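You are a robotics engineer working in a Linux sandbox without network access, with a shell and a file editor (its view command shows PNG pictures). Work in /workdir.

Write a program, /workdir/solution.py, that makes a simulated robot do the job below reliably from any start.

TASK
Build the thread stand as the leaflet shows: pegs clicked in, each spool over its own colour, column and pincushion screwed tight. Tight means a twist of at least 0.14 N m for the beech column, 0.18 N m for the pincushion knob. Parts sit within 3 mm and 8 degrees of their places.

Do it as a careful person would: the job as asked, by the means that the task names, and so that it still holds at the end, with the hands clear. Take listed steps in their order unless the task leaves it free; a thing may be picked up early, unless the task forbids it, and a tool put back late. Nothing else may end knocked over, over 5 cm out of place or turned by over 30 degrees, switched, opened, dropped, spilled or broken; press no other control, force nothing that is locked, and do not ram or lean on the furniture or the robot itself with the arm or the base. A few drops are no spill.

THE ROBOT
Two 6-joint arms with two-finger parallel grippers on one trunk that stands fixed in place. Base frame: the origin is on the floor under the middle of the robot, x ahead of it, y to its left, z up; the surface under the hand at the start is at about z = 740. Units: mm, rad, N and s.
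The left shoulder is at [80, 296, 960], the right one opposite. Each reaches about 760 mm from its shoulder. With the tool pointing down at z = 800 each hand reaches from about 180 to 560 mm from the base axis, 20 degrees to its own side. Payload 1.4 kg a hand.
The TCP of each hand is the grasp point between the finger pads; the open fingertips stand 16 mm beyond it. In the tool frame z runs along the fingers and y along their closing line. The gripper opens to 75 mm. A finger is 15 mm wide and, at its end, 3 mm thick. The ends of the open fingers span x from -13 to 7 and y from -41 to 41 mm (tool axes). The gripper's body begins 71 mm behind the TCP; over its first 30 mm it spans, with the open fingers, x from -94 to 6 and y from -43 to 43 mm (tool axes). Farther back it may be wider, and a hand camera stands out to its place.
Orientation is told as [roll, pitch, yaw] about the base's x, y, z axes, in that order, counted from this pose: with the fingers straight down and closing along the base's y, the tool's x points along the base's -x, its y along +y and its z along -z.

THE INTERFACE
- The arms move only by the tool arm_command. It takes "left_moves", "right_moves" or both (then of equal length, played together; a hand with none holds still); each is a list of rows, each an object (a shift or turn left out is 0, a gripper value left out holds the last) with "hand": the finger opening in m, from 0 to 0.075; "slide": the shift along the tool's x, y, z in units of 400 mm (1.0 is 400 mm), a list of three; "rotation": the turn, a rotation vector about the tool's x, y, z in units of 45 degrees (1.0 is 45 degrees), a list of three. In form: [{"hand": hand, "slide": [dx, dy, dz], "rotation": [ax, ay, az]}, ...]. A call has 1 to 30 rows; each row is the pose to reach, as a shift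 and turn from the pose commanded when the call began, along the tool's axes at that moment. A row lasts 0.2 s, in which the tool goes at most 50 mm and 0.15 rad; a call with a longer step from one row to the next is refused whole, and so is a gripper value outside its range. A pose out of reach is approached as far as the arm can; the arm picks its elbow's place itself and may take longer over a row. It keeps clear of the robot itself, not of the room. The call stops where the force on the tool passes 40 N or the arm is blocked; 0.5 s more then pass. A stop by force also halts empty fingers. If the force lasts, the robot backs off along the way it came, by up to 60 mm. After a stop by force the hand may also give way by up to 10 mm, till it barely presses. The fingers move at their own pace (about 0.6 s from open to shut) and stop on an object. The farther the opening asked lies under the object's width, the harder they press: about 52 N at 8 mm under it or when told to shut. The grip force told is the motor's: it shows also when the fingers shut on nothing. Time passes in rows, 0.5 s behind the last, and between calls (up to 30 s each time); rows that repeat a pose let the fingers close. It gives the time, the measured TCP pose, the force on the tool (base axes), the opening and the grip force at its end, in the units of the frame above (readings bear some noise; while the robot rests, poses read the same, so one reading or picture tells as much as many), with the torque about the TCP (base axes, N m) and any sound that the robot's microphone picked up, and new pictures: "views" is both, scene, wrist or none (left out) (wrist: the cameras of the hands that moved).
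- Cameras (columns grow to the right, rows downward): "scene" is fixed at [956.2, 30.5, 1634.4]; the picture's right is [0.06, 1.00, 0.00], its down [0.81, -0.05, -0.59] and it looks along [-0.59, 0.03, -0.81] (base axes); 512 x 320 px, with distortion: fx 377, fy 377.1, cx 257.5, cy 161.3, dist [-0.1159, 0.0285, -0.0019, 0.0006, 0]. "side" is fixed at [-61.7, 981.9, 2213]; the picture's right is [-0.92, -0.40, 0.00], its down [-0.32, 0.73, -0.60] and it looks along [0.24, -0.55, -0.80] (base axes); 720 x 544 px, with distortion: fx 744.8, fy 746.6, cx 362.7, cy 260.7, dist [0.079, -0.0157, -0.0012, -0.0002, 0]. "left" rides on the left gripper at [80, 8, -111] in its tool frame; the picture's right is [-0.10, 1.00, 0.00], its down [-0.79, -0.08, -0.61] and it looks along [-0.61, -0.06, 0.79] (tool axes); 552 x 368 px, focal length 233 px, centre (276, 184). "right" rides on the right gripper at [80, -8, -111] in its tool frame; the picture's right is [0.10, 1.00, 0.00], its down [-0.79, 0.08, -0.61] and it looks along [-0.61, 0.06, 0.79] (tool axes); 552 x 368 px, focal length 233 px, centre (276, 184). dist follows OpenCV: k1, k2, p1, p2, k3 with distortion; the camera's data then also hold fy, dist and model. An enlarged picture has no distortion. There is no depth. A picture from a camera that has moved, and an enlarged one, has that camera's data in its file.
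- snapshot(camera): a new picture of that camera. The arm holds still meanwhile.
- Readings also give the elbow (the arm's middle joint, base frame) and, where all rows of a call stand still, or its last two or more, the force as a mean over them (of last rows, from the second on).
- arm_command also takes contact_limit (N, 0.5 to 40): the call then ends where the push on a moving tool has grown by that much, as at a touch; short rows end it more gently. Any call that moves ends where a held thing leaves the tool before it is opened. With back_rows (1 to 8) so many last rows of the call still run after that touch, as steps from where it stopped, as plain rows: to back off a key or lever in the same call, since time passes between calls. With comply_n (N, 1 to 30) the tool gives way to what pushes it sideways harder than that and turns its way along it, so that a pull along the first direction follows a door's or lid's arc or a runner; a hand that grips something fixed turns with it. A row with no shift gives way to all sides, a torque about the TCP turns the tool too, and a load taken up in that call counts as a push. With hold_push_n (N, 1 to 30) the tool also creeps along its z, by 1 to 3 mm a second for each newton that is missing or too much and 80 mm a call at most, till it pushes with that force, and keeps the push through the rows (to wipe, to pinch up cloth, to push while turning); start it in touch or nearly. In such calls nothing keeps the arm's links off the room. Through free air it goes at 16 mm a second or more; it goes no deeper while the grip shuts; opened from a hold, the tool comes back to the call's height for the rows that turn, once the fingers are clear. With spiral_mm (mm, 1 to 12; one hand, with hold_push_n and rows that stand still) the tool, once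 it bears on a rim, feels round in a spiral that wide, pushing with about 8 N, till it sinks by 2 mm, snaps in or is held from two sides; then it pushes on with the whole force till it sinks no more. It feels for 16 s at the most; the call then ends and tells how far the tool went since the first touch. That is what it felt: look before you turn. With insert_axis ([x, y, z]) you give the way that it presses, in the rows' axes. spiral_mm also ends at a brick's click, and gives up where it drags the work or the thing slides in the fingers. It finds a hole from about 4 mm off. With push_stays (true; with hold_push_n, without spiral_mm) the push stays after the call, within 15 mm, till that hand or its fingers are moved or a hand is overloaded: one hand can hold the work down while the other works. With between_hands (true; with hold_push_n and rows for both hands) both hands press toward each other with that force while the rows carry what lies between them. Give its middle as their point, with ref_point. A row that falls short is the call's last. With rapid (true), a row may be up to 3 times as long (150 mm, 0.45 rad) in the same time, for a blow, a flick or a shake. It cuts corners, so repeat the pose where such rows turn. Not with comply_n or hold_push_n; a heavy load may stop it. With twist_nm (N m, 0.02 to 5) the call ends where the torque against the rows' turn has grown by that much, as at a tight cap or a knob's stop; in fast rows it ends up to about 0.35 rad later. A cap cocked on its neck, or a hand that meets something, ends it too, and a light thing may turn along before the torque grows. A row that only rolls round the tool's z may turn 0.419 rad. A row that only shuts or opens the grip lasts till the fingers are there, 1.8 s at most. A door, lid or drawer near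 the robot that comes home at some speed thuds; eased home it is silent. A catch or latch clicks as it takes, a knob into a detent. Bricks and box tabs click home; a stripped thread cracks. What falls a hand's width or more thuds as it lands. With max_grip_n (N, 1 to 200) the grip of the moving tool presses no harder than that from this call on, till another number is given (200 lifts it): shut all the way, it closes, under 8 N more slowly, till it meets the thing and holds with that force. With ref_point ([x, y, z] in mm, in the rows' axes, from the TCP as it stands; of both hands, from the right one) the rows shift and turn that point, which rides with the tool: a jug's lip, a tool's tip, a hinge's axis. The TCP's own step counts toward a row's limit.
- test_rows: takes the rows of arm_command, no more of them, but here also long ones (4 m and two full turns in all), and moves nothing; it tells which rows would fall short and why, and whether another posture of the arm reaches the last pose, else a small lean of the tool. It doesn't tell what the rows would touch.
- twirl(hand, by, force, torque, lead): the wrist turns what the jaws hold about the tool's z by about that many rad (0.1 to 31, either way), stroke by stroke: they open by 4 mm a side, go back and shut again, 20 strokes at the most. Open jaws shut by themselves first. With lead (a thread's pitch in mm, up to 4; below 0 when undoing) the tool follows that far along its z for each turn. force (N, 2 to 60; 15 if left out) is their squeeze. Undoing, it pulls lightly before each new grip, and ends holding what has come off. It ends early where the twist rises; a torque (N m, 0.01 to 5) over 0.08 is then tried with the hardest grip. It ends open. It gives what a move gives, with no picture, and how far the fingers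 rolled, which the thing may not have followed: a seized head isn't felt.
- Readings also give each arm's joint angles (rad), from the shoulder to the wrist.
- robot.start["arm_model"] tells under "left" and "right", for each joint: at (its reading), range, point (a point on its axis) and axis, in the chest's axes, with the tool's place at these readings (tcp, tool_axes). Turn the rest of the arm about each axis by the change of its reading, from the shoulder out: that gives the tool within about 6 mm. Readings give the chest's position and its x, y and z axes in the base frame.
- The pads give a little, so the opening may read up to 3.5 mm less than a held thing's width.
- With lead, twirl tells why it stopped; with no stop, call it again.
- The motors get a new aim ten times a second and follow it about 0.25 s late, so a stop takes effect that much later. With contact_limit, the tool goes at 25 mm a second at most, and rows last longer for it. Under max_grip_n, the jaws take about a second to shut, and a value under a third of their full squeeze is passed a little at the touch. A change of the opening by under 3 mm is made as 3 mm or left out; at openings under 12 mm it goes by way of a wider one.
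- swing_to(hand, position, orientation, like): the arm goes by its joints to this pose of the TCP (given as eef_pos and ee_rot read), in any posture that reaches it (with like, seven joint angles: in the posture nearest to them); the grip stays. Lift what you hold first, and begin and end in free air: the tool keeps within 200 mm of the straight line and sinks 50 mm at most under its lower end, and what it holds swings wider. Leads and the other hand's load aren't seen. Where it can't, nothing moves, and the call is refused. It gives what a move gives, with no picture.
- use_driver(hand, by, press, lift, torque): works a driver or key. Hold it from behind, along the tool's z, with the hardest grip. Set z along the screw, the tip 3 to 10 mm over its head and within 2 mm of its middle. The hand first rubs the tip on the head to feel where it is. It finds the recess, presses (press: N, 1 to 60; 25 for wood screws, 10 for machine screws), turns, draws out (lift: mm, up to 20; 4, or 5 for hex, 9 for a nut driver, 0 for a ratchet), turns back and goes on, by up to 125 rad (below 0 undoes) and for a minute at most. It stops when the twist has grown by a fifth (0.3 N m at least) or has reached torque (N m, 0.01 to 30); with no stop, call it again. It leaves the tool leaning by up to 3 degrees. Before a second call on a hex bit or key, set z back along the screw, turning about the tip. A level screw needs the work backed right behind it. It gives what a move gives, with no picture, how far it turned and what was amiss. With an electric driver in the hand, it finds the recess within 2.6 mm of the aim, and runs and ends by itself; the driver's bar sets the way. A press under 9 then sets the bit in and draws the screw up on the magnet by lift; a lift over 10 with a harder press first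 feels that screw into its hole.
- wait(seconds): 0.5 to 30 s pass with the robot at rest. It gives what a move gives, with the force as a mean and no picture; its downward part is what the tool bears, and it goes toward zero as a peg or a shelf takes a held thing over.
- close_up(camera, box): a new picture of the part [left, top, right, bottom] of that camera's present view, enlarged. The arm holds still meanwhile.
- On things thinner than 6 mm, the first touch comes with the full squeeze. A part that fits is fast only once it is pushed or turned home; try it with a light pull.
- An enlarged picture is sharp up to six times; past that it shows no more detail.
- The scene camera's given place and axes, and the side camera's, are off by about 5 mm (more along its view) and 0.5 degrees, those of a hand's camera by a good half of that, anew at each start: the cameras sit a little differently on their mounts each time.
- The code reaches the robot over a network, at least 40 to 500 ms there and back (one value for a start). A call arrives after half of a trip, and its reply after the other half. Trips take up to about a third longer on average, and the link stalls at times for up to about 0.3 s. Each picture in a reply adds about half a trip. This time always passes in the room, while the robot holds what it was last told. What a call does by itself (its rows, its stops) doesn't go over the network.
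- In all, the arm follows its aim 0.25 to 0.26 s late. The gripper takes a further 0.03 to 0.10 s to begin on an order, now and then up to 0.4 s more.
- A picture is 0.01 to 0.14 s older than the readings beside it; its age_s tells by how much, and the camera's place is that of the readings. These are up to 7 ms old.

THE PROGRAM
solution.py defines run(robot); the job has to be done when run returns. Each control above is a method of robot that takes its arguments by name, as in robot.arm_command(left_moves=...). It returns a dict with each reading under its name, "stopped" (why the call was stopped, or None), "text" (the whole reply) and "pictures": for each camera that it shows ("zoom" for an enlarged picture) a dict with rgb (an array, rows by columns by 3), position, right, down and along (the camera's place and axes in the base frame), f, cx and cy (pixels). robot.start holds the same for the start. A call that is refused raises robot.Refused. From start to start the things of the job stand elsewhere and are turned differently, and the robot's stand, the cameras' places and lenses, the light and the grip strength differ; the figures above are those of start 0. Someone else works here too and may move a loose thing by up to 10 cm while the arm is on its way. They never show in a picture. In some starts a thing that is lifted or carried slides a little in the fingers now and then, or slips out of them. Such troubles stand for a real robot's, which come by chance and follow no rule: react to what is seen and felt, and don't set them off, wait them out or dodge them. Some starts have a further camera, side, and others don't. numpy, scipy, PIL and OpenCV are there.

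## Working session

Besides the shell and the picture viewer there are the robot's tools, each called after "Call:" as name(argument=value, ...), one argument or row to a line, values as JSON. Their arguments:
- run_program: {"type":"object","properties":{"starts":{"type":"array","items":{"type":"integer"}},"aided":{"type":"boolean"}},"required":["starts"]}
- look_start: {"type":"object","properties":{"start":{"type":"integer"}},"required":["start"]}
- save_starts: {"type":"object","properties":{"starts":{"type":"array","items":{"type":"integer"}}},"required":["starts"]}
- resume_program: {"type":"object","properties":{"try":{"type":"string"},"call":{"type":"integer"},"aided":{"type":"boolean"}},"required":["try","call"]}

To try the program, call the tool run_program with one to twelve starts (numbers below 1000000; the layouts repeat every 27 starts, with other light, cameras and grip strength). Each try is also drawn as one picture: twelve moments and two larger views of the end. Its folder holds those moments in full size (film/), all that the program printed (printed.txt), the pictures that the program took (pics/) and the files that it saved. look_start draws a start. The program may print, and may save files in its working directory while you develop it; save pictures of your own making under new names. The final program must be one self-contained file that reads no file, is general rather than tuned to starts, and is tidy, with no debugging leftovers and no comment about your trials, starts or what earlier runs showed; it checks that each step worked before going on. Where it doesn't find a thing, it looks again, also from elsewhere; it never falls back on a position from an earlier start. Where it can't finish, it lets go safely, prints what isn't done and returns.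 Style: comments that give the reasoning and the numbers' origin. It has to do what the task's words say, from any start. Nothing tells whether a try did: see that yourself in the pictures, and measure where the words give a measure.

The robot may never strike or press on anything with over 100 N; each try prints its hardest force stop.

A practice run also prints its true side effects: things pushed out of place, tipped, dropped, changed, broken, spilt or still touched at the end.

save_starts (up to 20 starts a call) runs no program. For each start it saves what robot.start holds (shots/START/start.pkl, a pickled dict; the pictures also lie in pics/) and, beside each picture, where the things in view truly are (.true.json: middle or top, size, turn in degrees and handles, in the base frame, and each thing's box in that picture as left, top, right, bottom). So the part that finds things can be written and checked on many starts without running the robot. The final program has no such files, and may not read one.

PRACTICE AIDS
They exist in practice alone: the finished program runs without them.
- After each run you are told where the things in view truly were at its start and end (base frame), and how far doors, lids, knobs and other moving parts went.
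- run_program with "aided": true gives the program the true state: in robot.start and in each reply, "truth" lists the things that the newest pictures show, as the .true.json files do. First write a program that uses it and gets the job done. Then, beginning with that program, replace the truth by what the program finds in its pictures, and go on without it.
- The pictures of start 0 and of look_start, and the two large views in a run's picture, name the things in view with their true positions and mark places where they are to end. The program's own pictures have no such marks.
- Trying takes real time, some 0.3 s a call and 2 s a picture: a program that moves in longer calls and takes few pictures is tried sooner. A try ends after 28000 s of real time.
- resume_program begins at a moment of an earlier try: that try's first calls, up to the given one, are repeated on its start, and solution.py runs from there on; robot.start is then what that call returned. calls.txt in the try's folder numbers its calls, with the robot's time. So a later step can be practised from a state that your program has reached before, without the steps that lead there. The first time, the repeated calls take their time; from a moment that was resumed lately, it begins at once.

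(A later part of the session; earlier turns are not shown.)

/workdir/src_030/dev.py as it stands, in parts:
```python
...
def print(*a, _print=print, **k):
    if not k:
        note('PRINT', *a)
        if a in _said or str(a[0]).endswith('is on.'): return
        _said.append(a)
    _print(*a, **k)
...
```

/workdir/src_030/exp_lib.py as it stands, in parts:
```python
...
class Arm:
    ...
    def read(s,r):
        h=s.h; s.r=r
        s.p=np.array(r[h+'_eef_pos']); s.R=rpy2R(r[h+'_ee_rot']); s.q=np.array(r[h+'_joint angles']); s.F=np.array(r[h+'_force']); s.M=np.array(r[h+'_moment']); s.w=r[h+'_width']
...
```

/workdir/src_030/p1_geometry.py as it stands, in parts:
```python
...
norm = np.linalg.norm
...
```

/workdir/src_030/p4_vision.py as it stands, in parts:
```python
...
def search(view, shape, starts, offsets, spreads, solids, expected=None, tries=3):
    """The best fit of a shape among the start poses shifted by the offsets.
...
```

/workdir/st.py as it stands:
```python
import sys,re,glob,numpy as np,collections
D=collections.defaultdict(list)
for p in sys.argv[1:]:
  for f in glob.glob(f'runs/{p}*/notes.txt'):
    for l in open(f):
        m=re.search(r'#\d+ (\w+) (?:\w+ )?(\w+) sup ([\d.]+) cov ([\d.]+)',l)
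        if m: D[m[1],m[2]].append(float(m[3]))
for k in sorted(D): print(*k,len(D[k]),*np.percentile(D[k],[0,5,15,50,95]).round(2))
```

```bash
cd /workdir && python3 vw.py 030_start43 116 117 119 120 130 140; grep -h "inspect" runs/030_*/notes.txt | awk '{for(i=1;i<=NF;i++) if($i=="cov") print $3, $(i+1)}' | awk '$2<0.5' | sort | uniq -c | sort -k2,2 -k3,3n | awk '{printf "%s:%s x%s  ", $2,$3,$1}'; for r in runs/030_*; do echo $r $(grep "inspect peg" $r/notes.txt | awk '{for(i=1;i<=NF;i++) if($i=="cov" && $(i+1)<0.45) printf "%s/%s ", $(i-1), $(i+1)}'); done
```

```text
(368, 552, 3)
peg:0.00 x2  peg:0.10 x1  peg:0.12 x3  peg:0.14 x1  peg:0.16 x1  peg:0.20 x1  peg:0.24 x1  peg:0.25 x1  peg:0.27 x2  peg:0.33 x1  runs/030_start15
runs/030_start2
runs/030_start33
runs/030_start38
runs/030_start40
runs/030_start41
runs/030_start43 0.77/0.16 0.27/0.14 0.44/0.33 0.56/0.12 0.61/0.20 0.00/0.00 0.55/0.27 0.88/0.12 0.64/0.24 0.00/0.00 0.56/0.25 0.93/0.10 0.39/0.27 0.79/0.12
runs/030_start46
runs/030_start49
runs/030_start50
runs/030_start51
runs/030_start53
```

View /workdir/v/m.png

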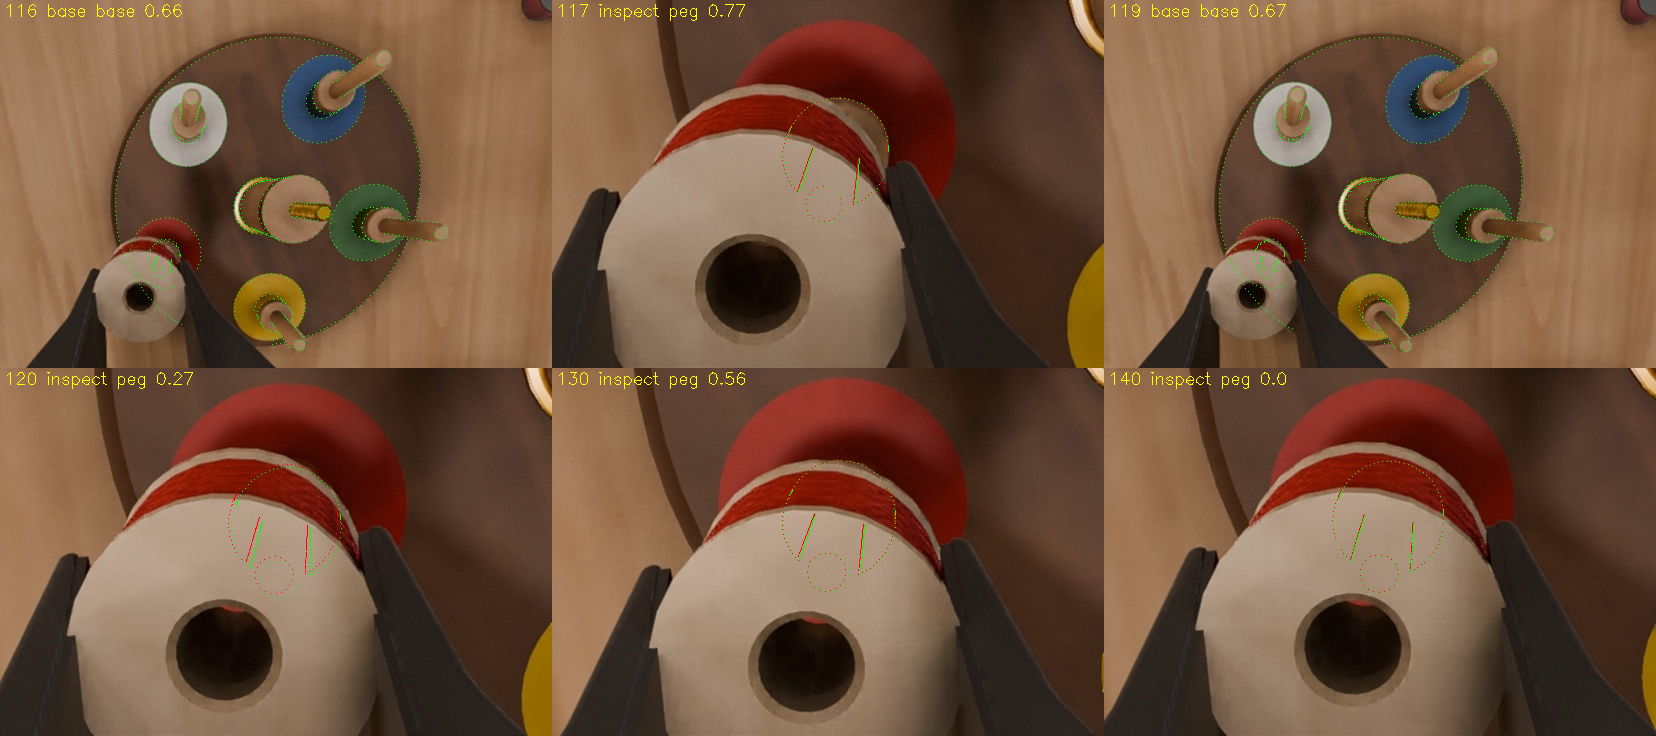

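```bash
cd /workdir && for r in runs/030_*; do echo "$r missed=$(grep -c MISSED $r/notes.txt) nosnap=$(grep -c 'no snap' $r/notes.txt) trueup=$(grep 'true up\|trued' $r/notes.txt | awk '{printf "%.1f ", $NF}') turned=$(grep ' turned ' $r/notes.txt | tr '\n' ' ') stop=$(grep -c 'stop over' $r/notes.txt) $(grep '!!' $r/notes.txt | grep -v snap | cut -c1-80 | tr '\n' ' ') maxexcess=$(grep 'excess' $r/notes.txt | awk '{print $2}' | sort -g | tail -1 | cut -c1-4) none=$(grep -c 'excess None' $r/notes.txt) $(tail -1 $r/notes.txt)"; done; python3 st.py 030 | tail -30; grep "inspect shelf\|is on" runs/030_start41/notes.txt | tail -32 | cut -c1-120; grep -A8 "   stroke " runs/030_start15/notes.txt runs/030_start2/notes.txt | cut -c1-190
```

```text
runs/030_start15 missed=2 nosnap=0 trueup=-3.8 -0.3  turned=   turned 0.8999999999999999 0.27664633260708993 5.0    turned 0.6 0.48771074845950574 7.5  stop=1  maxexcess=1.97 none=1 END call 941 t=2140 real 4514
runs/030_start2 missed=2 nosnap=0 trueup=8.5 -0.0  turned=   turned 0.6 0.2634240422739016 5.0    turned 0.3 0.16879374362919947 7.5 PRINT Setback: the bobbin has turned up elsewhere. SETBACK the bobbin has turned up elsewhere call 777 t=1474 real 2575  stop=1  maxexcess=1.77 none=5 END call 1125 t=2194 real 4855
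runs/030_start33 missed=0 nosnap=0 trueup=-6.7 -0.5  turned=PRINT Setback: the peg has turned up elsewhere. SETBACK the peg has turned up elsewhere call 275 t=663 real 1108  stop=0  maxexcess=1.63 none=0 END call 851 t=1780 real 4015
runs/030_start38 missed=0 nosnap=0 trueup=-31.9 -0.6  turned=PRINT Setback: the yellow spool has turned up elsewhere. SETBACK the yellow spool has turned up elsewhere call 433 t=899 real 1413  stop=0  maxexcess=1.33 none=0 END call 848 t=1720 real 3709
runs/030_start40 missed=1 nosnap=0 trueup=28.4 0.3  turned=PRINT Setback: the pincushion has turned up elsewhere. SETBACK the pincushion has turned up elsewhere call 648 t=1169 real 1990  stop=0  maxexcess=2.16 none=1 END call 854 t=1611 real 3540
runs/030_start41 missed=0 nosnap=0 trueup= turned= stop=0  maxexcess=1.59 none=0 END call 843 t=1594 real 3688
runs/030_start43 missed=2 nosnap=0 trueup= turned=PRINT Setback: the red spool has turned up elsewhere. SETBACK the red spool has turned up elsewhere call 378 t=771 real 1221  stop=0  maxexcess=1.90 none=0 END call 516 t=1040 real 1707
runs/030_start46 missed=0 nosnap=0 trueup= turned=PRINT Setback: the peg has turned up elsewhere. SETBACK the peg has turned up elsewhere call 411 t=925 real 1386  stop=0  maxexcess=1.45 none=2 END call 871 t=1849 real 3897
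runs/030_start49 missed=1 nosnap=0 trueup=-12.4 0.3  turned= stop=0  maxexcess=0.94 none=0 END call 919 t=1779 real 4015
runs/030_start50 missed=2 nosnap=0 trueup=-39.5 -0.7  turned= stop=0  maxexcess=0.97 none=1 END call 848 t=1963 real 4335
runs/030_start51 missed=2 nosnap=0 trueup=-6.7 -0.2  turned=PRINT Setback: the white spool has turned up elsewhere. SETBACK the white spool has turned up elsewhere call 455 t=878 real 1467  stop=0  maxexcess=1.38 none=1 END call 921 t=1739 real 3944
runs/030_start53 missed=0 nosnap=0 trueup=3.6 -0.2  turned= stop=0  maxexcess=1.06 none=1 END call 817 t=1876 real 4095
base base 1256 0.27 0.42 0.48 0.66 0.79
confirm bobbin 3 0.56 0.57 0.58 0.63 0.67
confirm peg 32 0.27 0.31 0.33 0.4 0.59
confirm pincushion 1 0.7 0.7 0.7 0.7 0.7
confirm spool 4 0.58 0.58 0.59 0.65 0.74
find base 37 0.46 0.56 0.66 0.7 0.77
held bobbin 116 0.57 0.62 0.67 0.74 0.81
held column 44 0.5 0.55 0.57 0.66 0.71
held peg 211 0.44 0.52 0.59 0.67 0.81
held pincushion 34 0.47 0.51 0.56 0.63 0.72
held shelf 37 0.57 0.58 0.61 0.71 0.77
held spool 208 0.48 0.57 0.61 0.67 0.76
inspect bobbin 38 0.04 0.09 0.39 0.72 0.79
inspect column 12 0.69 0.71 0.73 0.75 0.77
inspect peg 211 0.0 0.51 0.59 0.7 0.83
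inspect pincushion 12 0.33 0.47 0.62 0.72 0.76
inspect shelf 146 0.42 0.47 0.52 0.63 0.75
inspect spool 61 0.25 0.29 0.48 0.6 0.73
spot bobbin 92 0.5 0.54 0.63 0.7 0.79
spot column 25 0.48 0.53 0.58 0.66 0.72
spot peg 147 0.07 0.17 0.64 0.72 0.81
spot pincushion 33 0.38 0.43 0.51 0.62 0.72
spot shelf 22 0.66 0.69 0.7 0.76 0.82
spot spool 149 0.04 0.62 0.66 0.72 0.79
PRINT The column is on.
PRINT The peg is on.
PRINT The peg is on.
PRINT The peg is on.
PRINT The peg is on.
PRINT The peg is on.
PRINT The white spool is on.
PRINT The blue spool is on.
PRINT The green spool is on.
PRINT The red spool is on.
PRINT The yellow spool is on.
     #183 inspect shelf sup 0.52 cov 0.89 [ 0.   0.4 -0.2] [  0.1   0.2 -56.5] 
PRINT The shelf is on.
     #189 inspect shelf sup 0.64 cov 0.88 [ 0.   0.  -0.2] [ -0.3   0.  -59.6] 
     #192 inspect shelf sup 0.67 cov 0.90 [ 0.2 -0.  -0.1] [ 0.1 -0.  -0.1] 
     #195 inspect shelf sup 0.54 cov 0.93 [-0.2 -0.1  0. ] [-0.3  0.1 -1. ] 
PRINT The bobbin is on.
     #203 inspect shelf sup 0.60 cov 0.82 [ 0.2  0.  -0.1] [ 0.3 -0.  -0.4] 
     #206 inspect shelf sup 0.62 cov 0.86 [ 0.3  0.1 -0.1] [-0.   0.1 -0. ] 
     #209 inspect shelf sup 0.61 cov 0.92 [-0.1 -0.  -0.3] [ 0.  -0.2  0.7] 
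PRINT The bobbin is on.
     #216 inspect shelf sup 0.63 cov 0.82 [-0.3 -0.4  0.2] [-0.  -0.   0.2] 
     #219 inspect shelf sup 0.64 cov 0.85 [-0.1 -0.1  0.1] [-0.   0.1  0. ] 
     #222 inspect shelf sup 0.46 cov 0.92 [-0.2  0.   0.1] [-0.3 -0.2 -0.1] 
PRINT The bobbin is on.
PRINT The pincushion is on.
runs/030_start15/notes.txt:   stroke left [  10.    60.9 -110.9]
runs/030_start15/notes.txt-     #149 base base sup 0.63 cov 0.87 [ 0.7 -1.2  0.3] [ 0.1 -0.1 -0. ] 
runs/030_start15/notes.txt-   reached [ 1.  -1.9  2.3] [-0.4 -0.3 -0.4]
runs/030_start15/notes.txt-   shut column 25.5
runs/030_start15/notes.txt-   piece [-0.1  1.9 -0.2] [-0.2  0.4  4.5] z 823.0 F [-0.9  0.3 -3.5] Mz 0.63 w 25.5 lag [-13 -30 -14  29 -20 -80]
runs/030_start15/notes.txt-   set down z 823.5 F [ 0.6 -0.6  5.5] Mz 0.03 w 25.5 lag [ 1 47  9 -3 -1  9]
runs/030_start15/notes.txt-     #150 find base sup 0.65 cov 1.00 [0.2 1.9 0.1] [  0.   -0.2 -15.8] 
runs/030_start15/notes.txt-   orient [ 11.  84. 118. 116.  83.]
runs/030_start15/notes.txt-      new slots base True
--
runs/030_start15/notes.txt:   stroke left [  10.    65.9 -105.9]
runs/030_start15/notes.txt-     #151 base base sup 0.65 cov 0.85 [0.4 1.1 0.1] [ 0.  -0.   0.3] 
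runs/030_start15/notes.txt-   reached [-0.8  1.1 -1.3] [0.3 0.1 0.2]
runs/030_start15/notes.txt-   shut column 25.8
runs/030_start15/notes.txt-   piece [ 2.   3.1 -0. ] [-0.3 -0.1  2.2] z 819.9 F [-0.1  0.7 -9. ] Mz 0.30 w 25.8 lag [-15 -42 -25  36 -17 -38]
runs/030_start15/notes.txt-   set down z 820.3 F [ 0.  -0.2  5.3] Mz 0.02 w 25.8 lag [-1 45 10 -3  0  5]
runs/030_start15/notes.txt-     #152 find base sup 0.67 cov 1.00 [ 3.1  4.4 -0.1] [ -0.   -0.2 -28.2] 
runs/030_start15/notes.txt-   orient [  9.  83. 114. 112.  80.]
runs/030_start15/notes.txt-      new slots base True
--
runs/030_start2/notes.txt:   stroke right [ 30.  80. -10.]
runs/030_start2/notes.txt-     #180 base base sup 0.54 cov 0.67 [-1.4  0.8  0.8] [0.1 0.2 0.3] 
runs/030_start2/notes.txt-   reached [ 2.1 -2.   0.2] [-0.1  0.2 -0.3]
runs/030_start2/notes.txt-   shut column 25.8
runs/030_start2/notes.txt-   piece [ 0.5  1.6 -0.3] [-0.5 -0.6  3.7] z 820.7 F [-11.4  -9.7  -5.6] Mz 0.66 w 25.5 lag [  5  -2 -55  -8 -43 -78]
runs/030_start2/notes.txt-   set down z 820.9 F [-4.4 -3.8  6. ] Mz 0.04 w 25.5 lag [-4 49 16 34  8 10]
runs/030_start2/notes.txt-     #181 find base sup 0.58 cov 1.00 [ 1.2  0.3 -0.3] [  0.   -0.1 -15.3] 
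runs/030_start2/notes.txt-   orient [ 13.  85. 118. 117.  88.]
runs/030_start2/notes.txt-      new slots base True
--
runs/030_start2/notes.txt:   stroke right [ 30.  80. -10.]
runs/030_start2/notes.txt-     #182 base base sup 0.51 cov 0.66 [-2.  -0.5  0.4] [-0.1  0.1  0.1] 
runs/030_start2/notes.txt-   reached [0.6 1.6 1.7] [ 0.2 -0.1  0.1]
runs/030_start2/notes.txt-   shut column 25.5
runs/030_start2/notes.txt-   piece [-3.1  0.3 -0.5] [-0.2  0.4  3.2] z 822.1 F [-8.9 -9.3 -5.7] Mz 0.63 w 25.6 lag [  7 -18 -59 -51 -53 -63]
runs/030_start2/notes.txt-   set down z 823.0 F [6.3 4.2 7.1] Mz -0.01 w 25.6 lag [ 2 51 15 38  2  8]
runs/030_start2/notes.txt-     #183 find base sup 0.58 cov 1.00 [-1.7  2.5  0.1] [-0.1 -0.1 -9.8] 
runs/030_start2/notes.txt-   orient [ 13.  87. 120. 117.  87.]
runs/030_start2/notes.txt-      new slots base True
```

```bash
cd /workdir && n=$(grep -n "The bobbin isn't where" runs/030_start2/notes.txt | head -1 | cut -d: -f1); sed -n "$((n-48)),$((n+22))p" runs/030_start2/notes.txt | cut -c1-150; for r in 15 2 40 46 50 51 53; do grep -B1 -A3 "excess None" runs/030_start$r/notes.txt | grep "inspect" | awk -v r=$r '{printf "%s:%s %s %s/%s; ", r,$1,$3,$5,$7}'; echo; done
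```

```text
     #226 held bobbin sup 0.75 cov 0.72 [0. 0. 0.] [-0.  0.  0.] 
     #227 base base sup 0.51 cov 0.37 [ 0.8 -0.2 -0.1] [ 0.1 -0.3 -0.3] 
     #228 inspect shelf sup 0.64 cov 0.79 [-0.3 -0.2 -0. ] [-0.  -0.3  0.4] 
   line_up aside 4.9 tilt 0.9 height 20.6
     #229 held bobbin sup 0.78 cov 0.72 [-0.  0. -0.] [-0.  0.  0.] 
     #230 base base sup 0.60 cov 0.40 [-0.8  1.2 -0.3] [ 0.1 -0.  -0. ] 
     #231 inspect shelf sup 0.64 cov 0.83 [ 0.  -0.1 -0.1] [0.1 0.1 0.1] 
   line_up aside 4.9 tilt 1.0 height 13.0
   aimed [-0.4 -0.3]
     #232 held bobbin sup 0.80 cov 0.72 [ 0.  0. -0.] [-0.  0.  0.] 
     #233 base base sup 0.60 cov 0.44 [-0.6  0.9  0.5] [-0.1  0.   0.1] 
     #234 inspect shelf sup 0.65 cov 0.88 [ 0.   0.  -0.1] [-0.1 -0.  -0.1] 
   line_up aside 1.5 tilt 1.0 height 2.9
     #235 held bobbin sup 0.77 cov 0.72 [ 0.  0. -0.] [-0.  0.  0.] 
     #236 base base sup 0.58 cov 0.42 [ 0.9 -1.3 -0.3] [ 0.1 -0.   0. ] 
     #237 inspect shelf sup 0.65 cov 0.85 [ 0.1  0.  -0.1] [ 0.1  0.1 -0. ] 
   line_up aside 1.3 tilt 0.3 height 10.4
   aimed [ 0.8 -3.1]
   lowered [-1.9  4.  -1.1] [-4.5 -2.9  1.2]
   coaxed [-0.6  6.8 -3.2] [-1.5 -1.6  6.5]
     #238 base base sup 0.27 cov 0.47 [0.9 0.7 2. ] [0.3 0.5 1.1] 
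   slid [ 2.9  5.4 14.4] [-10.5  -8.8  -1.4]
   coaxed [ 3.7  6.3 14.1] [-1.1 -0.3  6.9]
     #239 base base sup 0.40 cov 0.42 [-2.4 -3.1 -0.2] [ 0.   0.4 -2. ] 
     #240 inspect shelf sup 0.43 cov 0.82 [ 1.6  0.2 -1.2] [-0.5  0.  -0.7] 
     #241 inspect bobbin sup 0.10 cov 0.86 [-0.4 -0.5 13.1] [-0.1 -0.1 -6.1] 
   excess None
     #242 base base sup 0.41 cov 0.54 [7.1 5.3 6.1] [ 1.3 -1.   0.9] 
      new slots base False
      REJECTED base
PRINT The base isn't where it was expected; looking for it.
     #243 find base sup 0.50 cov 1.00 [ 1.1  3.7 -0.6] [ 0.6 -0.3  1.4] 
   orient [ 18. 105. 135. 119.  99.]
      new slots base True
PRINT Setback: the base has been found again.
SETBACK the base has been found again call 760 t=1441 real 2540
     #244 base base sup 0.44 cov 0.94 [0.  0.3 0.1] [ 0.5 -0.1  0. ] 
     #245 inspect shelf sup 0.48 cov 0.99 [-0.3 -1.1  0.1] [ 0.2 -0.  -0.5] 
     #246 inspect bobbin sup 0.08 cov 1.00 [-0.3  0.3 25.7] [-0.1 -0.   7.3] 
   excess None
     #247 base base sup 0.47 cov 0.45 [ 0.4 -1.2 -0.3] [ 0.  -0.2  0. ] 
     #248 inspect shelf sup 0.47 cov 0.87 [-0.1  0.1 -0.3] [0.1 0.  0.3] 
     #249 inspect bobbin sup 0.04 cov 1.00 [-0.   0.1 15.2] [-0.  -0.  -3.3] 
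   excess None
     #250 base base sup 0.48 cov 0.68 [ 0.3 -0.4  1.2] [-0.  -0.1 -0.2] 
     #251 inspect shelf sup 0.44 cov 0.98 [ 0.2 -0.1 -0.3] [ 0.2 -0.2 10.8] 
     #252 inspect bobbin sup 0.09 cov 0.95 [-0.1 -0.1  1.6] [ 0.1  0.1 -9.5] 
   excess None
PRINT The bobbin isn't where it was expected; looking for it.
     #254 confirm bobbin sup 0.63 cov 1.00 [ 2.   3.4 -8.4] [2.4 2.2 1.3] 
     #255 spot bobbin sup 0.59 cov 1.00 [-3.   4.8  0.1] [-0.2 -0.2  0.3] 
hunted bobbin [407.7  42.4 745.1] 89.63068720963464 
PRINT Setback: the bobbin has turned up elsewhere.
SETBACK the bobbin has turned up elsewhere call 777 t=1474 real 2575
PLAN bobbin call 778 t=1477 real 2578 [(np.float64(2.2), 'right', 20), (np.float64(2.8), 'right', 30)]
     #256 spot bobbin sup 0.70 cov 1.00 [-5.1  1.8  1.4] [-0.3  0.  -0. ] 
      new slots bobbin True
   down [-2.6 -1.9 -1. ] [-0.4  1.1  0.1]
     #257 spot bobbin sup 0.75 cov 1.00 [-0.4 -0.3 -0. ] [-0.4  0.1 -0. ] 
   aimed [-1.8 -2.1 -1.3] [-0.2  1.  -0.1]
   shut bobbin 19.3
     #258 held bobbin sup 0.81 cov 0.71 [ 0.  -0.   0.2] [-0.  -0.1 -0. ] 
     #259 held bobbin sup 0.78 cov 0.71 [0. 0. 0.] [-0.  0.  0.] 
     #260 base base sup 0.41 cov 0.38 [-0.9  1.7  0.5] [0.2 0.4 0.5] 
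     #261 inspect shelf sup 0.57 cov 0.81 [ 0.4 -0.1  0. ] [ -0.4   0.  -11.9] 
   line_up aside 8.7 tilt 2.0 height 22.2
     #262 held bobbin sup 0.79 cov 0.71 [0. 0. 0.] [-0. -0.  0.] 
     #263 base base sup 0.55 cov 0.41 [ 0.6 -1.5 -0.4] [-0.   0.  -0.3] 
     #264 inspect shelf sup 0.58 cov 0.82 [ 0.  -0.  -0.1] [-0.1 -0.   0.1] 
   line_up aside 2.6 tilt 0.6 height 11.2
   aimed [ 0.3 -0.3]
15:#214 bobbin 0.20/0.62; 15:#216 shelf 0.63/0.98; 15:#217 bobbin 0.67/0.84; 
2:#177 yellow sup/cov; 2:#179 yellow sup/cov; 2:#241 bobbin 0.10/0.86; 2:#246 bobbin 0.08/1.00; 2:#248 shelf 0.47/0.87; 2:#249 bobbin 0.04/1.00; 2:#251 shelf 0.44/0.98; 2:#252 bobbin 0.09/0.95; 
40:#166 blue sup/cov; 40:#168 blue sup/cov; 
46:#182 green sup/cov; 46:#184 green sup/cov; 46:#208 yellow sup/cov; 46:#210 yellow sup/cov; 
50:#141 green sup/cov; 50:#143 green sup/cov; 
51:#279 pincushion 0.33/1.00; 51:#281 pincushion 0.71/1.00; 
53:#152 blue sup/cov; 53:#154 blue sup/cov; 
```

```bash
cd /workdir && cat > t2.py <<'E'
import glob,re,sys,numpy as np
from collections import defaultdict
S=defaultdict(list); A=[]; SL=defaultdict(list); NL=[]
def vec(l): return np.array(re.search(r'\[([^\]]*)\]',l).group(1).split(),float)
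for f in sorted(sum((glob.glob(f'runs/{r}_*/notes.txt') for r in sys.argv[1:]),[])):
    L=open(f).read().split('\n'); kind=None; nl=0
    for i,l in enumerate(L):
        if ' held ' in l and 'sup' in l: kind=l.split(' sup')[0].split()[-1]
        if l.startswith('   line_up'): nl+=1
        if l.startswith('   lowered'):
            NL.append(nl); nl=0
            a=vec(L[i-1]); A.append(np.linalg.norm(a))
            low=vec(l); j=i+1; last=low
            if L[j].startswith('   coaxed'): last=vec(L[j]); j+=1
            missed='MISSED' in L[j]
            S[kind,missed].append((np.linalg.norm(low[:2]),np.linalg.norm(last[:2]),-low[2],-last[2],np.linalg.norm(a)))
        if l.startswith('   slid'):
            s=vec(l); c=vec(L[i+1]) if L[i+1].startswith('   coaxed') else None
            SL[kind].append((np.linalg.norm(s[:2]),s[2],None if c is None else c[2],f[5:17]))
np.set_printoptions(precision=1,suppress=True,linewidth=200)
print('aim residual',np.sort(A)[-25:],len(A)); print('line_ups',np.bincount(NL))
for k,v in sorted(S.items()):
    v=np.array(v)
    if k[1]: print(k,len(v),[tuple(np.round(x,1).tolist()) for x in v])
    else: print(k,len(v),'aside last',np.sort(v[:,1])[-8:],'depth',np.sort(v[:,3])[:6],'score',np.sort(2*v[:,3]-v[:,2])[:6])
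for k,v in SL.items():
    print(k,len(v),'aside',np.sort([x[0] for x in v])[-5:],'height',np.sort([x[1] for x in v])[[0,len(v)//2,-5,-4,-3,-2,-1]],[x[1:] for x in v if x[2] is not None])
E
python3 t2.py 029 030; sed -n 195,228p src/p3_parts.py
```

```text
aim residual [0.7 0.8 0.8 0.8 0.9 0.9 0.9 0.9 0.9 1.  1.  1.1 1.2 1.2 1.3 1.4 1.5 1.5 1.7 2.7 2.8 3.  3.2 3.7 3.8] 382
line_ups [  0   1 275  92  12   1   0   0   1]
('bobbin', False) 64 aside last [3.3 3.3 3.4 6.  6.8 8.6 8.7 9.3] depth [3.2 3.4 4.6 4.8 5.1 5.5] score [4.4 4.6 4.8 5.1 5.3 5.5]
('bobbin', True) 1 [(3.1, 2.3, 1.8, 1.2, 0.6)]
('column', False) 24 aside last [1.5 1.6 1.7 1.7 1.8 1.9 2.4 3.1] depth [5.5 6.8 7.3 7.3 7.9 8.4] score [10.  11.6 12.7 13.  13.8 15.1]
('column', True) 5 [(1.4, 0.5, 3.2, 3.2, 0.1), (3.0, 2.2, 0.9, 0.7, 1.1), (2.2, 1.2, 1.3, 0.7, 1.3), (0.8, 0.8, 0.8, 0.8, 0.8), (2.1, 1.4, 0.4, 0.2, 0.4)]
('peg', False) 120 aside last [2.6 2.7 2.7 2.8 2.8 3.2 3.3 3.4] depth [2.3 2.5 2.5 2.6 2.6 2.6] score [3.6 3.8 3.9 4.2 4.6 4.7]
('peg', True) 11 [(1.2, 1.6, 0.2, 0.1, 0.4), (0.9, 0.7, 0.3, -0.1, 0.3), (0.3, 1.2, 0.9, 1.5, 0.4), (0.6, 2.1, 0.5, 1.9, 0.4), (1.1, 1.5, 1.4, 1.4, 0.4), (1.1, 1.9, 0.1, -0.1, 0.5), (2.0, 2.2, 0.2, -0.0, 0.2), (3.7, 3.2, 0.3, 0.3, 0.5), (2.2, 2.1, -0.1, -0.1, 0.3), (1.1, 0.8, 0.8, 0.5, 0.1), (4.2, 3.3, -0.0, 0.2, 3.7)]
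('pincushion', False) 21 aside last [2.3 2.6 2.6 2.9 2.9 3.  3.1 3.1] depth [2.6 5.3 5.7 5.8 5.8 5.8] score [ 3.6  5.7  5.8  6.7 10.6 10.9]
('pincushion', True) 2 [(1.5, 0.3, 0.2, -0.3, 0.4), (0.4, 1.4, 1.2, 0.8, 0.3)]
('shelf', False) 21 aside last [1.1 1.1 1.1 1.2 1.3 1.4 1.5 1.9] depth [4.9 5.  5.7 6.3 6.6 6.6] score [4.9 5.  5.7 6.3 6.6 6.6]
('shelf', True) 1 [(0.4, 0.7, 0.7, 0.4, 0.2)]
('spool', False) 112 aside last [3.5 3.6 4.  4.2 4.2 4.3 4.9 4.9] depth [4.6 4.7 4.8 4.8 4.9 4.9] score [4.6 4.7 4.8 4.8 4.9 4.9]
column 24 aside [1.1 1.5 1.6 1.6 2. ] height [3.4 4.  4.3 4.7 4.9 4.9 5.4] []
spool 112 aside [3.  3.4 3.6 3.6 3.6] height [-0.2  3.3  6.8  6.8  7.   7.3  8.1] [(np.float64(7.3), np.float64(1.2), '030_start2/n'), (np.float64(7.0), np.float64(0.5), '030_start2/n'), (np.float64(8.1), np.float64(0.7), '030_start2/n')]
shelf 21 aside [1.7 1.7 1.9 2.3 2.6] height [-0.8  0.3  1.7  2.   2.5  2.7  3. ] []
bobbin 64 aside [6.1 6.3 8.5 8.9 9.4] height [-1.3  1.9  6.   6.4  6.5 11.4 14.4] [(np.float64(14.4), np.float64(14.1), '030_start2/n'), (np.float64(11.4), np.float64(10.9), '030_start49/')]
pincushion 21 aside [1.1 1.3 1.3 1.6 1.7] height [4.1 5.1 5.9 5.9 6.2 6.2 6.4] []
HOME = 3.0                                 # a part that stands less than this above its seat is home
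WORK_AREA = ((160, 760), (-660, 660))      # in x and y: as far as the arms reach on the table
# The discs' and threads' colours in the hand cameras, as logarithms of red and of blue over green.
HUES = {"red": (0.97, -0.27), "yellow": (0.22, -1.05), "green": (-0.3, -0.41), "blue": (-0.36, 0.3), "white": (0.02, -0.03)}
SOCKETS = np.c_[circle(62.0, 5), np.zeros(5)]
SHELF_PINS = np.c_[circle(35.0, 3), np.zeros(3)]

BASE = Kind("base", Shape((89.8, -22.4, -4.2, "b"), (86, -4.2, -0.4, "t"),
                          (15.8, -0.4, 3.1, "bt"), (3, 3.1, 17.7, "s"))
            .plus(Shape((21.5, 0, 0, "t"), (8.8, 0, 12.3, "bts"), (4.05, 12.1, 12.1, "t")), *SOCKETS),
            1, foot=762.6, sides=5)
COLUMN = Kind("column", Shape((13.5, 0, 8, "bs"), (13.5, 8, 62.6, "bs"), (13.5, 62.6, 70.6, "bts"),
                              (2.85, 70.6, 102.5, "bs"), (1.85, 102.5, 104.5, "t")),
              1, width=27.0, hold=42.0, lead=14.4, drop=4.5, twist=0.14)
PEG = Kind("peg", Shape((4, 0, 11.1, ""), (8.92, 11.1, 18.7, "bfs"), (4, 18.7, 64, "s"), (2.43, 64, 67.2, "tf")),
           5, width=8.0, hold=30.0, lead=11.0, foot=746.8)
SPOOL = Kind("spool", Shape((14.95, 0, 3, "bt"), (14.48, 5.8, 37, "bs"), (14.95, 37, 39, "b"),
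                            (14.95, 40, 40, "t"), (5.52, 40, 40, "t"), (4.57, 39.05, 39.05, "t")),
             5, width=29.0, hold=25.0, lead=48.2, drop=4.0, band=(14.5, 9, 33), reversible=True)
SHELF = Kind("shelf", Shape((47, 0, 6.9, "bt"), (11, 6.9, 22, "bts"), (3.8, 22, 22, "t"))
             .plus(Shape((2.57, 6.9, 23, "s"), (1.67, 23, 25.7, "t")), *SHELF_PINS),
             1, width=22.0, hold=17.0, lead=34.0, drop=2.0, sides=3)
BOBBIN = Kind("bobbin", Shape((10.47, 0, 1.05, "bt"), (9.85, 1.05, 11.05, "s"), (10.47, 11.05, 11.45, "b"),
                              (10.47, 12, 12, "t"), (3.9, 12, 12, "t"), (3.25, 11.35, 11.35, "t")),
              3, width=21.0, hold=6.0, lead=18.8, drop=4.0, band=(9.9, 2.5, 8), reversible=True)
THREAD = Shape((10.47, 0, 1.05, "t"), (9.85, 1.05, 11.05, "s"), (10.47, 11.05, 12, "b"))     # that of a bobbin
CUSHION = Kind("pincushion", Shape((12, 0, 3.7, ""), (20, 3.7, 17.8, "bts"), (19, 17.8, 24.7, "b"), (19.4, 21.7, 38.7, "d")),
               1, width=40.0, hold=13.0, lead=12.0, drop=5.5, twist=0.18, band=(19.4, 21, 28))
PARTS = (COLUMN, PEG, SPOOL, SHELF, BOBBIN, CUSHION)


# ---------------------------------------------------------------------------------------- the hand's bulk
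# In the tool's axes, from the robot's description and from pictures of one hand taken by the other.
```

```bash
cd /workdir && python3 vw.py 030_start2 177 030_start46 182 030_start15 214 030_start51 279 030_start2 238 030_start40 166; awk '$1>=728 && $1<=748' runs/030_start2/plays.txt | cut -c1-200
```

```text
(368, 552, 3)
728 r kick aim 3 645.9 961.3 824.2 793.9 48.3 89.5 | 0.0 0.0 0.0 -7.3 2.1 0.0 | 0.3 0.2 -0.3 -9.0 -0.7 -0.7 | 1.0 0.7 0.5
729 r kick aim 3 646.2 961.5 823.9 784.9 47.6 88.8 | 0.0 0.0 0.0 2.0 0.0 0.0 | -0.6 0.2 5.0 -0.4 2.5 0.8 | -0.3 -1.5 -2.1
730 r kick aim 3 645.6 961.7 828.9 784.6 50.1 89.6 | 0.0 -8.8 0.0 0.0 0.0 0.0 | 1.5 -1.8 -1.7 1.3 -2.4 -1.0 | 6.0 3.9 0.8
734 r glide line 7 647.0 959.9 827.2 785.9 47.7 88.6 | 5.7 8.9 -36.7 27.5 -11.4 0.5 | 0.7 -0.2 -27.7 25.7 -6.1 2.0 | -1.8 -1.8 0.5
738 r kick aim 3 647.7 959.7 799.5 811.6 41.6 90.6 | 0.0 6.9 0.0 -4.7 0.0 0.0 | 1.7 5.6 16.0 -7.9 -2.8 -2.1 | 7.5 4.5 3.2
739 r kick aim 3 649.4 965.3 815.4 803.7 38.8 88.6 | 0.0 -6.5 0.0 -9.4 -2.1 0.0 | -0.8 -1.0 2.7 -3.1 2.4 2.0 | -7.8 -5.4 -3.7
740 r kick aim 3 648.6 964.3 818.2 800.5 41.2 90.5 | 0.0 -6.8 0.0 -8.5 0.0 0.0 | -0.3 -0.8 -54.9 4.6 -2.4 -2.3 | -3.5 -2.6 0.6
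741 r kick aim 3 648.3 963.5 763.3 805.1 38.7 88.2 | 0.0 20.9 0.0 30.0 2.5 0.0 | 0.6 64.0 -51.5 57.5 6.5 2.1 | 2.5 1.9 -1.2
742 r kick aim 3 648.9 1027.5 711.8 862.6 45.2 90.4 | 0.0 -18.1 0.0 11.6 -4.0 0.0 | -3.6 -6.4 -36.8 35.8 -5.6 -0.0 | -8.0 -5.8 -1.8
743 r kick aim 3 645.4 1021.1 675.0 898.3 39.6 90.4 | 0.0 6.5 0.0 2.8 13.7 0.0 | 0.6 28.4 -58.4 26.1 12.9 0.6 | -14.0 -9.7 -3.5
744 r kick aim 3 646.0 1049.5 616.6 924.4 52.6 91.0 | 0.0 6.9 0.0 18.2 0.0 0.0 | -1.3 38.1 -43.3 50.5 2.3 -0.2 | -10.1 -7.7 -3.2
745 r kick aim 5 644.6 1087.6 573.3 975.0 54.9 90.8 | 0.0 -10.0 0.0 -2.7 3.5 0.0 | 1.7 -18.2 0.9 -6.4 10.1 -0.3 | -4.8 -2.6 -0.2
746 r lower enter 7 646.3 1069.4 574.1 968.6 65.0 90.5 | 0.0 61.7 0.0 0.0 0.0 0.0 | 4.0 21.8 2.0 -2.6 -0.6 0.3 | -4.5 -2.9 1.2
747 r press enter 23 650.3 1091.3 576.1 965.9 64.4 90.8 | 0.3 56.3 17.0 32.2 -3.9 1.1 | 3.6 13.5 -16.6 -2.0 -3.0 -0.6 | -1.5 -1.6 6.5
```

View /workdir/v/m.png

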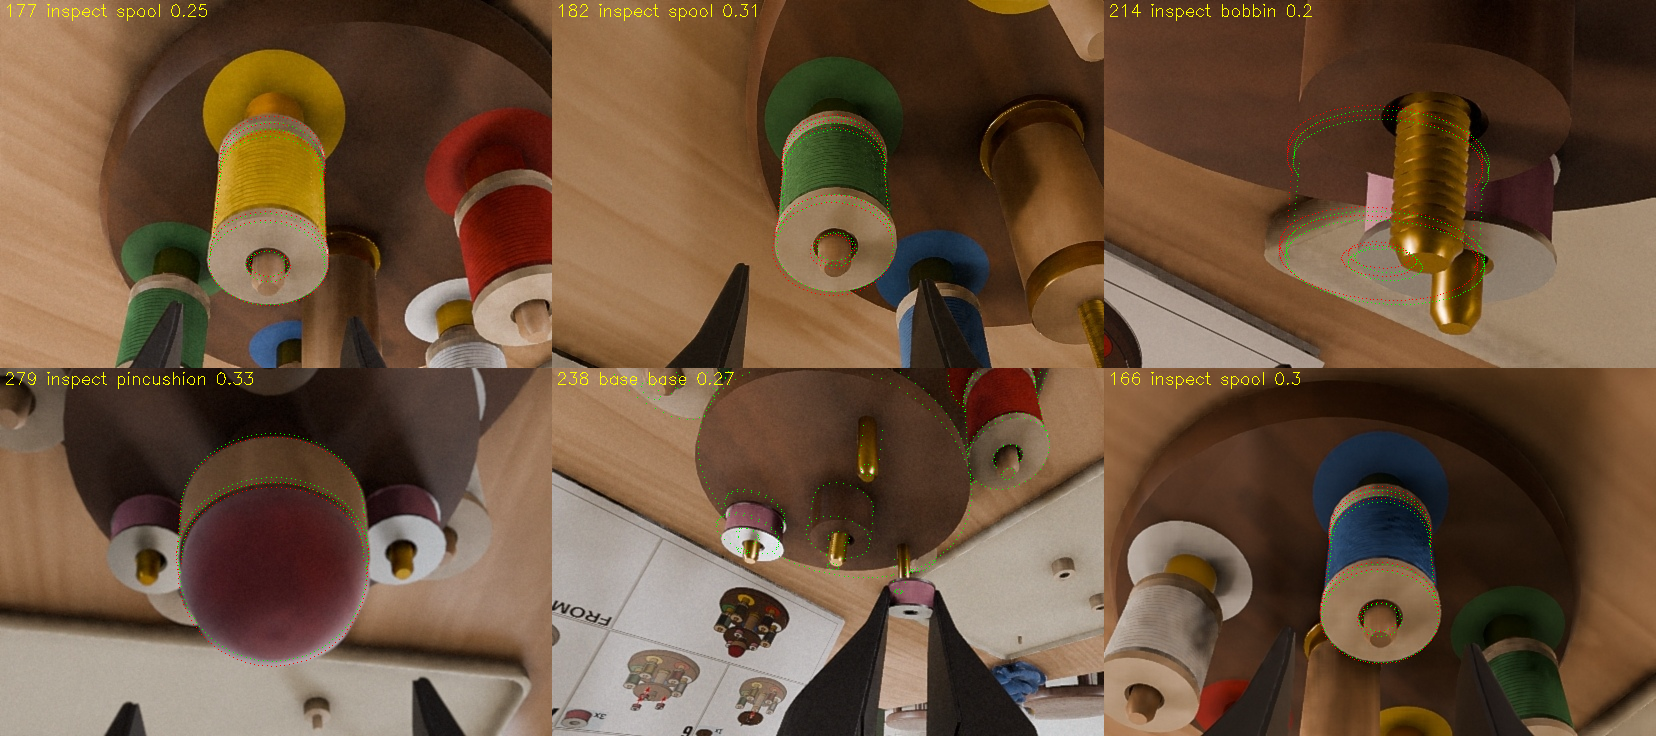

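```bash
cd /workdir && sed -n '/^MOUNT/,/^def jacobian/p' src/p1_geometry.py | head -90; grep -n -A8 "^def leeway" src/p1_geometry.py; cat > t3.py <<'E'
import glob,sys,numpy as np
from collections import defaultdict
R=[]
for f in sorted(sum((glob.glob(f'runs/{r}_*/plays.txt') for r in sys.argv[1:]),[])):
    for l in open(f):
        p=l.split('|'); h=p[0].split()
        R.append((f[5:-10],int(h[0]),h[1],h[2],h[3],np.array(h[5:],float),np.array(p[1].split(),float),np.array(p[2].split(),float)))
K=[r for r in R if r[3]=='kick']
for lo in range(500,1300,50):
    k=[r for r in K if lo<=r[5][2]<lo+50]; d=np.array([r[7][2] for r in k])
    if len(k): print(lo,len(k),(abs(d)>15).sum(),sorted({r[0][4:]+r[2] for r in k if abs(r[7][2])>15}))
print()
for r in R:
    if r[3] in('kick','relax','lower') and abs(r[7][2]-r[6][2])>25: print(r[0],r[1],r[2],r[3],r[4],r[5][2],r[6][1:4],r[7][1:4])
E
python3 t3.py 029 030 | head -70
```

```text
MOUNT = np.array([60.0, 300.0, 0.0])             # the left heading axis, from the chest
SHOULDER_OUT, UPPER_ARM, FOREARM, WRIST = 20.0, 264.0, 252.24, 74.0
STRAIGHT = 0.2403                                # the elbow's reading when it is stretched
FLANGE_TO_TCP = shift([44.0, 0.0, 166.33])
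DOWN = np.diag([-1.0, 1.0, -1.0, 1.0])           # the tool at roll, pitch and yaw 0
# The joints' ranges. The heading is kept to the front and the elbow to its bent side.
LOWEST = np.array([-1.8, -1.52, STRAIGHT + 0.05, -1.52, -1.52, -2.04])
HIGHEST = np.array([1.8, 2.04, 3.03, 1.52, 1.52, 2.04])
# A pose keeps this far inside them, as the commands have to lead the joints. The elbow keeps further
# from stretched, where it could no longer move the hand outward.
RESERVE = np.array([0.08, 0.08, 0.2, 0.08, 0.08, 0.08])


def unfold(q):
    """Joint angles -> heading, the wrist's reach and height, the hand's pitch, wrist yaw, roll."""
    heading, shoulder, elbow, pitch, yaw, roll = np.moveaxis(q, -1, 0)
    forearm = shoulder + elbow - STRAIGHT
    reach = UPPER_ARM * np.sin(shoulder) + FOREARM * np.sin(forearm)
    height = UPPER_ARM * np.cos(shoulder) + FOREARM * np.cos(forearm)
    return np.stack([heading, reach, height, shoulder + elbow + pitch - np.pi, yaw, roll], -1)


def fold(unfolded, least_bend=0.0):
    """The inverse of unfold. A wrist that is too far out keeps its height and is drawn in."""
    heading, reach, height, hand, yaw, roll = np.moveaxis(unfolded, -1, 0)
    squares, product = UPPER_ARM ** 2 + FOREARM ** 2, 2 * UPPER_ARM * FOREARM
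    reach = np.minimum(reach, np.sqrt(np.maximum(squares + product * np.cos(least_bend) - height ** 2, 0)))
    bend = np.arccos(np.clip((reach ** 2 + height ** 2 - squares) / product, -1, 1))
    shoulder = np.arctan2(reach, height) - np.arctan2(FOREARM * np.sin(bend), UPPER_ARM + FOREARM * np.cos(bend))
    elbow = bend + STRAIGHT
    return np.stack([heading, shoulder, elbow, hand + np.pi - shoulder - elbow, yaw, roll], -1)


def chain(q):
    """The tool's pose, from the arm's mount, if the arm were as its drawing says."""
    heading, reach, height, hand, yaw, roll = np.moveaxis(unfold(q), -1, 0)
    wrist = shift(np.stack([SHOULDER_OUT + reach, 0 * reach, height], -1))
    return (about(Z, heading) @ wrist @ about(Y, hand) @ shift(-WRIST * Z)
            @ about(X, yaw) @ about(Z, roll) @ DOWN @ FLANGE_TO_TCP)


def unchain(pose):
    """The inverse of chain. A pose out of reach gives a stretched elbow."""
    flange = pose @ inv(FLANGE_TO_TCP) @ DOWN
    heading = np.arctan2(flange[..., 1, 3], flange[..., 0, 3])
    flange = about(Z, -heading) @ flange
    hand = np.arctan2(flange[..., 0, 2], flange[..., 2, 2])
    return fold(np.stack([heading,
                          flange[..., 0, 3] - SHOULDER_OUT + WRIST * np.sin(hand),
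                          flange[..., 2, 3] + WRIST * np.cos(hand),
                          hand,
                          np.arcsin(np.clip(-flange[..., 1, 2], -1, 1)),
                          np.arctan2(flange[..., 1, 0], flange[..., 1, 1])], -1))


def jacobian(q):
166:def leeway(q):
167-    """How far the joint nearest to a limit is from it; below 0 the pose can't be held."""
168-    return (np.minimum(q - LOWEST, HIGHEST - q) - RESERVE).min(-1)
169-
170-
171-def hand_turn(yaw, lean):
172-    """The hand pointing down, its fingers leaning away from its camera, turned by yaw."""
173-    return about(Z, yaw) @ about(Y, -np.asarray(lean)) @ DOWN
550 3 0 []
600 9 3 ['start2l', 'start2r']
650 43 6 ['start2l', 'start2r', 'start8l']
700 63 4 ['start2l', 'start2r', 'start3r']
750 119 7 ['start10r', 'start2l', 'start2r', 'start51l']
800 122 5 ['start21r', 'start2r', 'start51l']
850 153 2 ['start15r', 'start51l']
900 102 0 []
950 152 0 []
1000 122 0 []
1050 114 0 []
1100 127 0 []
1150 129 0 []
1200 66 0 []
1250 45 0 []

029_start10 669 r kick aim 798.1 [12.2  0.  23. ] [ 11.7 -26.5  25. ]
029_start10 670 r kick aim 771.6 [11.1  0.  23. ] [ 13.6 -32.8  29.5]
029_start2 315 l kick aim 690.8 [9.5 0.  0. ] [ 10.7 -42.   24.2]
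029_start2 317 l kick aim 653.1 [-7.1  0.  -7.6] [-10.3  41.9 -43.5]
029_start2 318 l kick aim 695.0 [-17.4   0.    6.3] [-43.4  39.7  -7.5]
029_start8 107 l relax leave 521.1 [0. 0. 0.] [ 13.2 -25.4  17.5]
030_start2 358 l kick aim 648.3 [-9.3  0.  -2.3] [-19.2  45.6 -33.9]
030_start2 359 l kick aim 694.0 [-12.6   0.    0. ] [-15.9  30.6 -17.8]
030_start2 740 r kick aim 818.2 [-6.8  0.  -8.5] [ -0.8 -54.9   4.6]
030_start2 741 r kick aim 763.3 [20.9  0.  30. ] [ 64.  -51.5  57.5]
030_start2 742 r kick aim 711.8 [-18.1   0.   11.6] [ -6.4 -36.8  35.8]
030_start2 743 r kick aim 675.0 [6.5 0.  2.8] [ 28.4 -58.4  26.1]
030_start2 744 r kick aim 616.6 [ 6.9  0.  18.2] [ 38.1 -43.3  50.5]
030_start2 819 r relax leave 757.8 [0. 0. 0.] [ -0.2 -27.8  11.1]
030_start2 1020 l relax turning 805.7 [0. 0. 0.] [ 13.3 -26.4  25.6]
```

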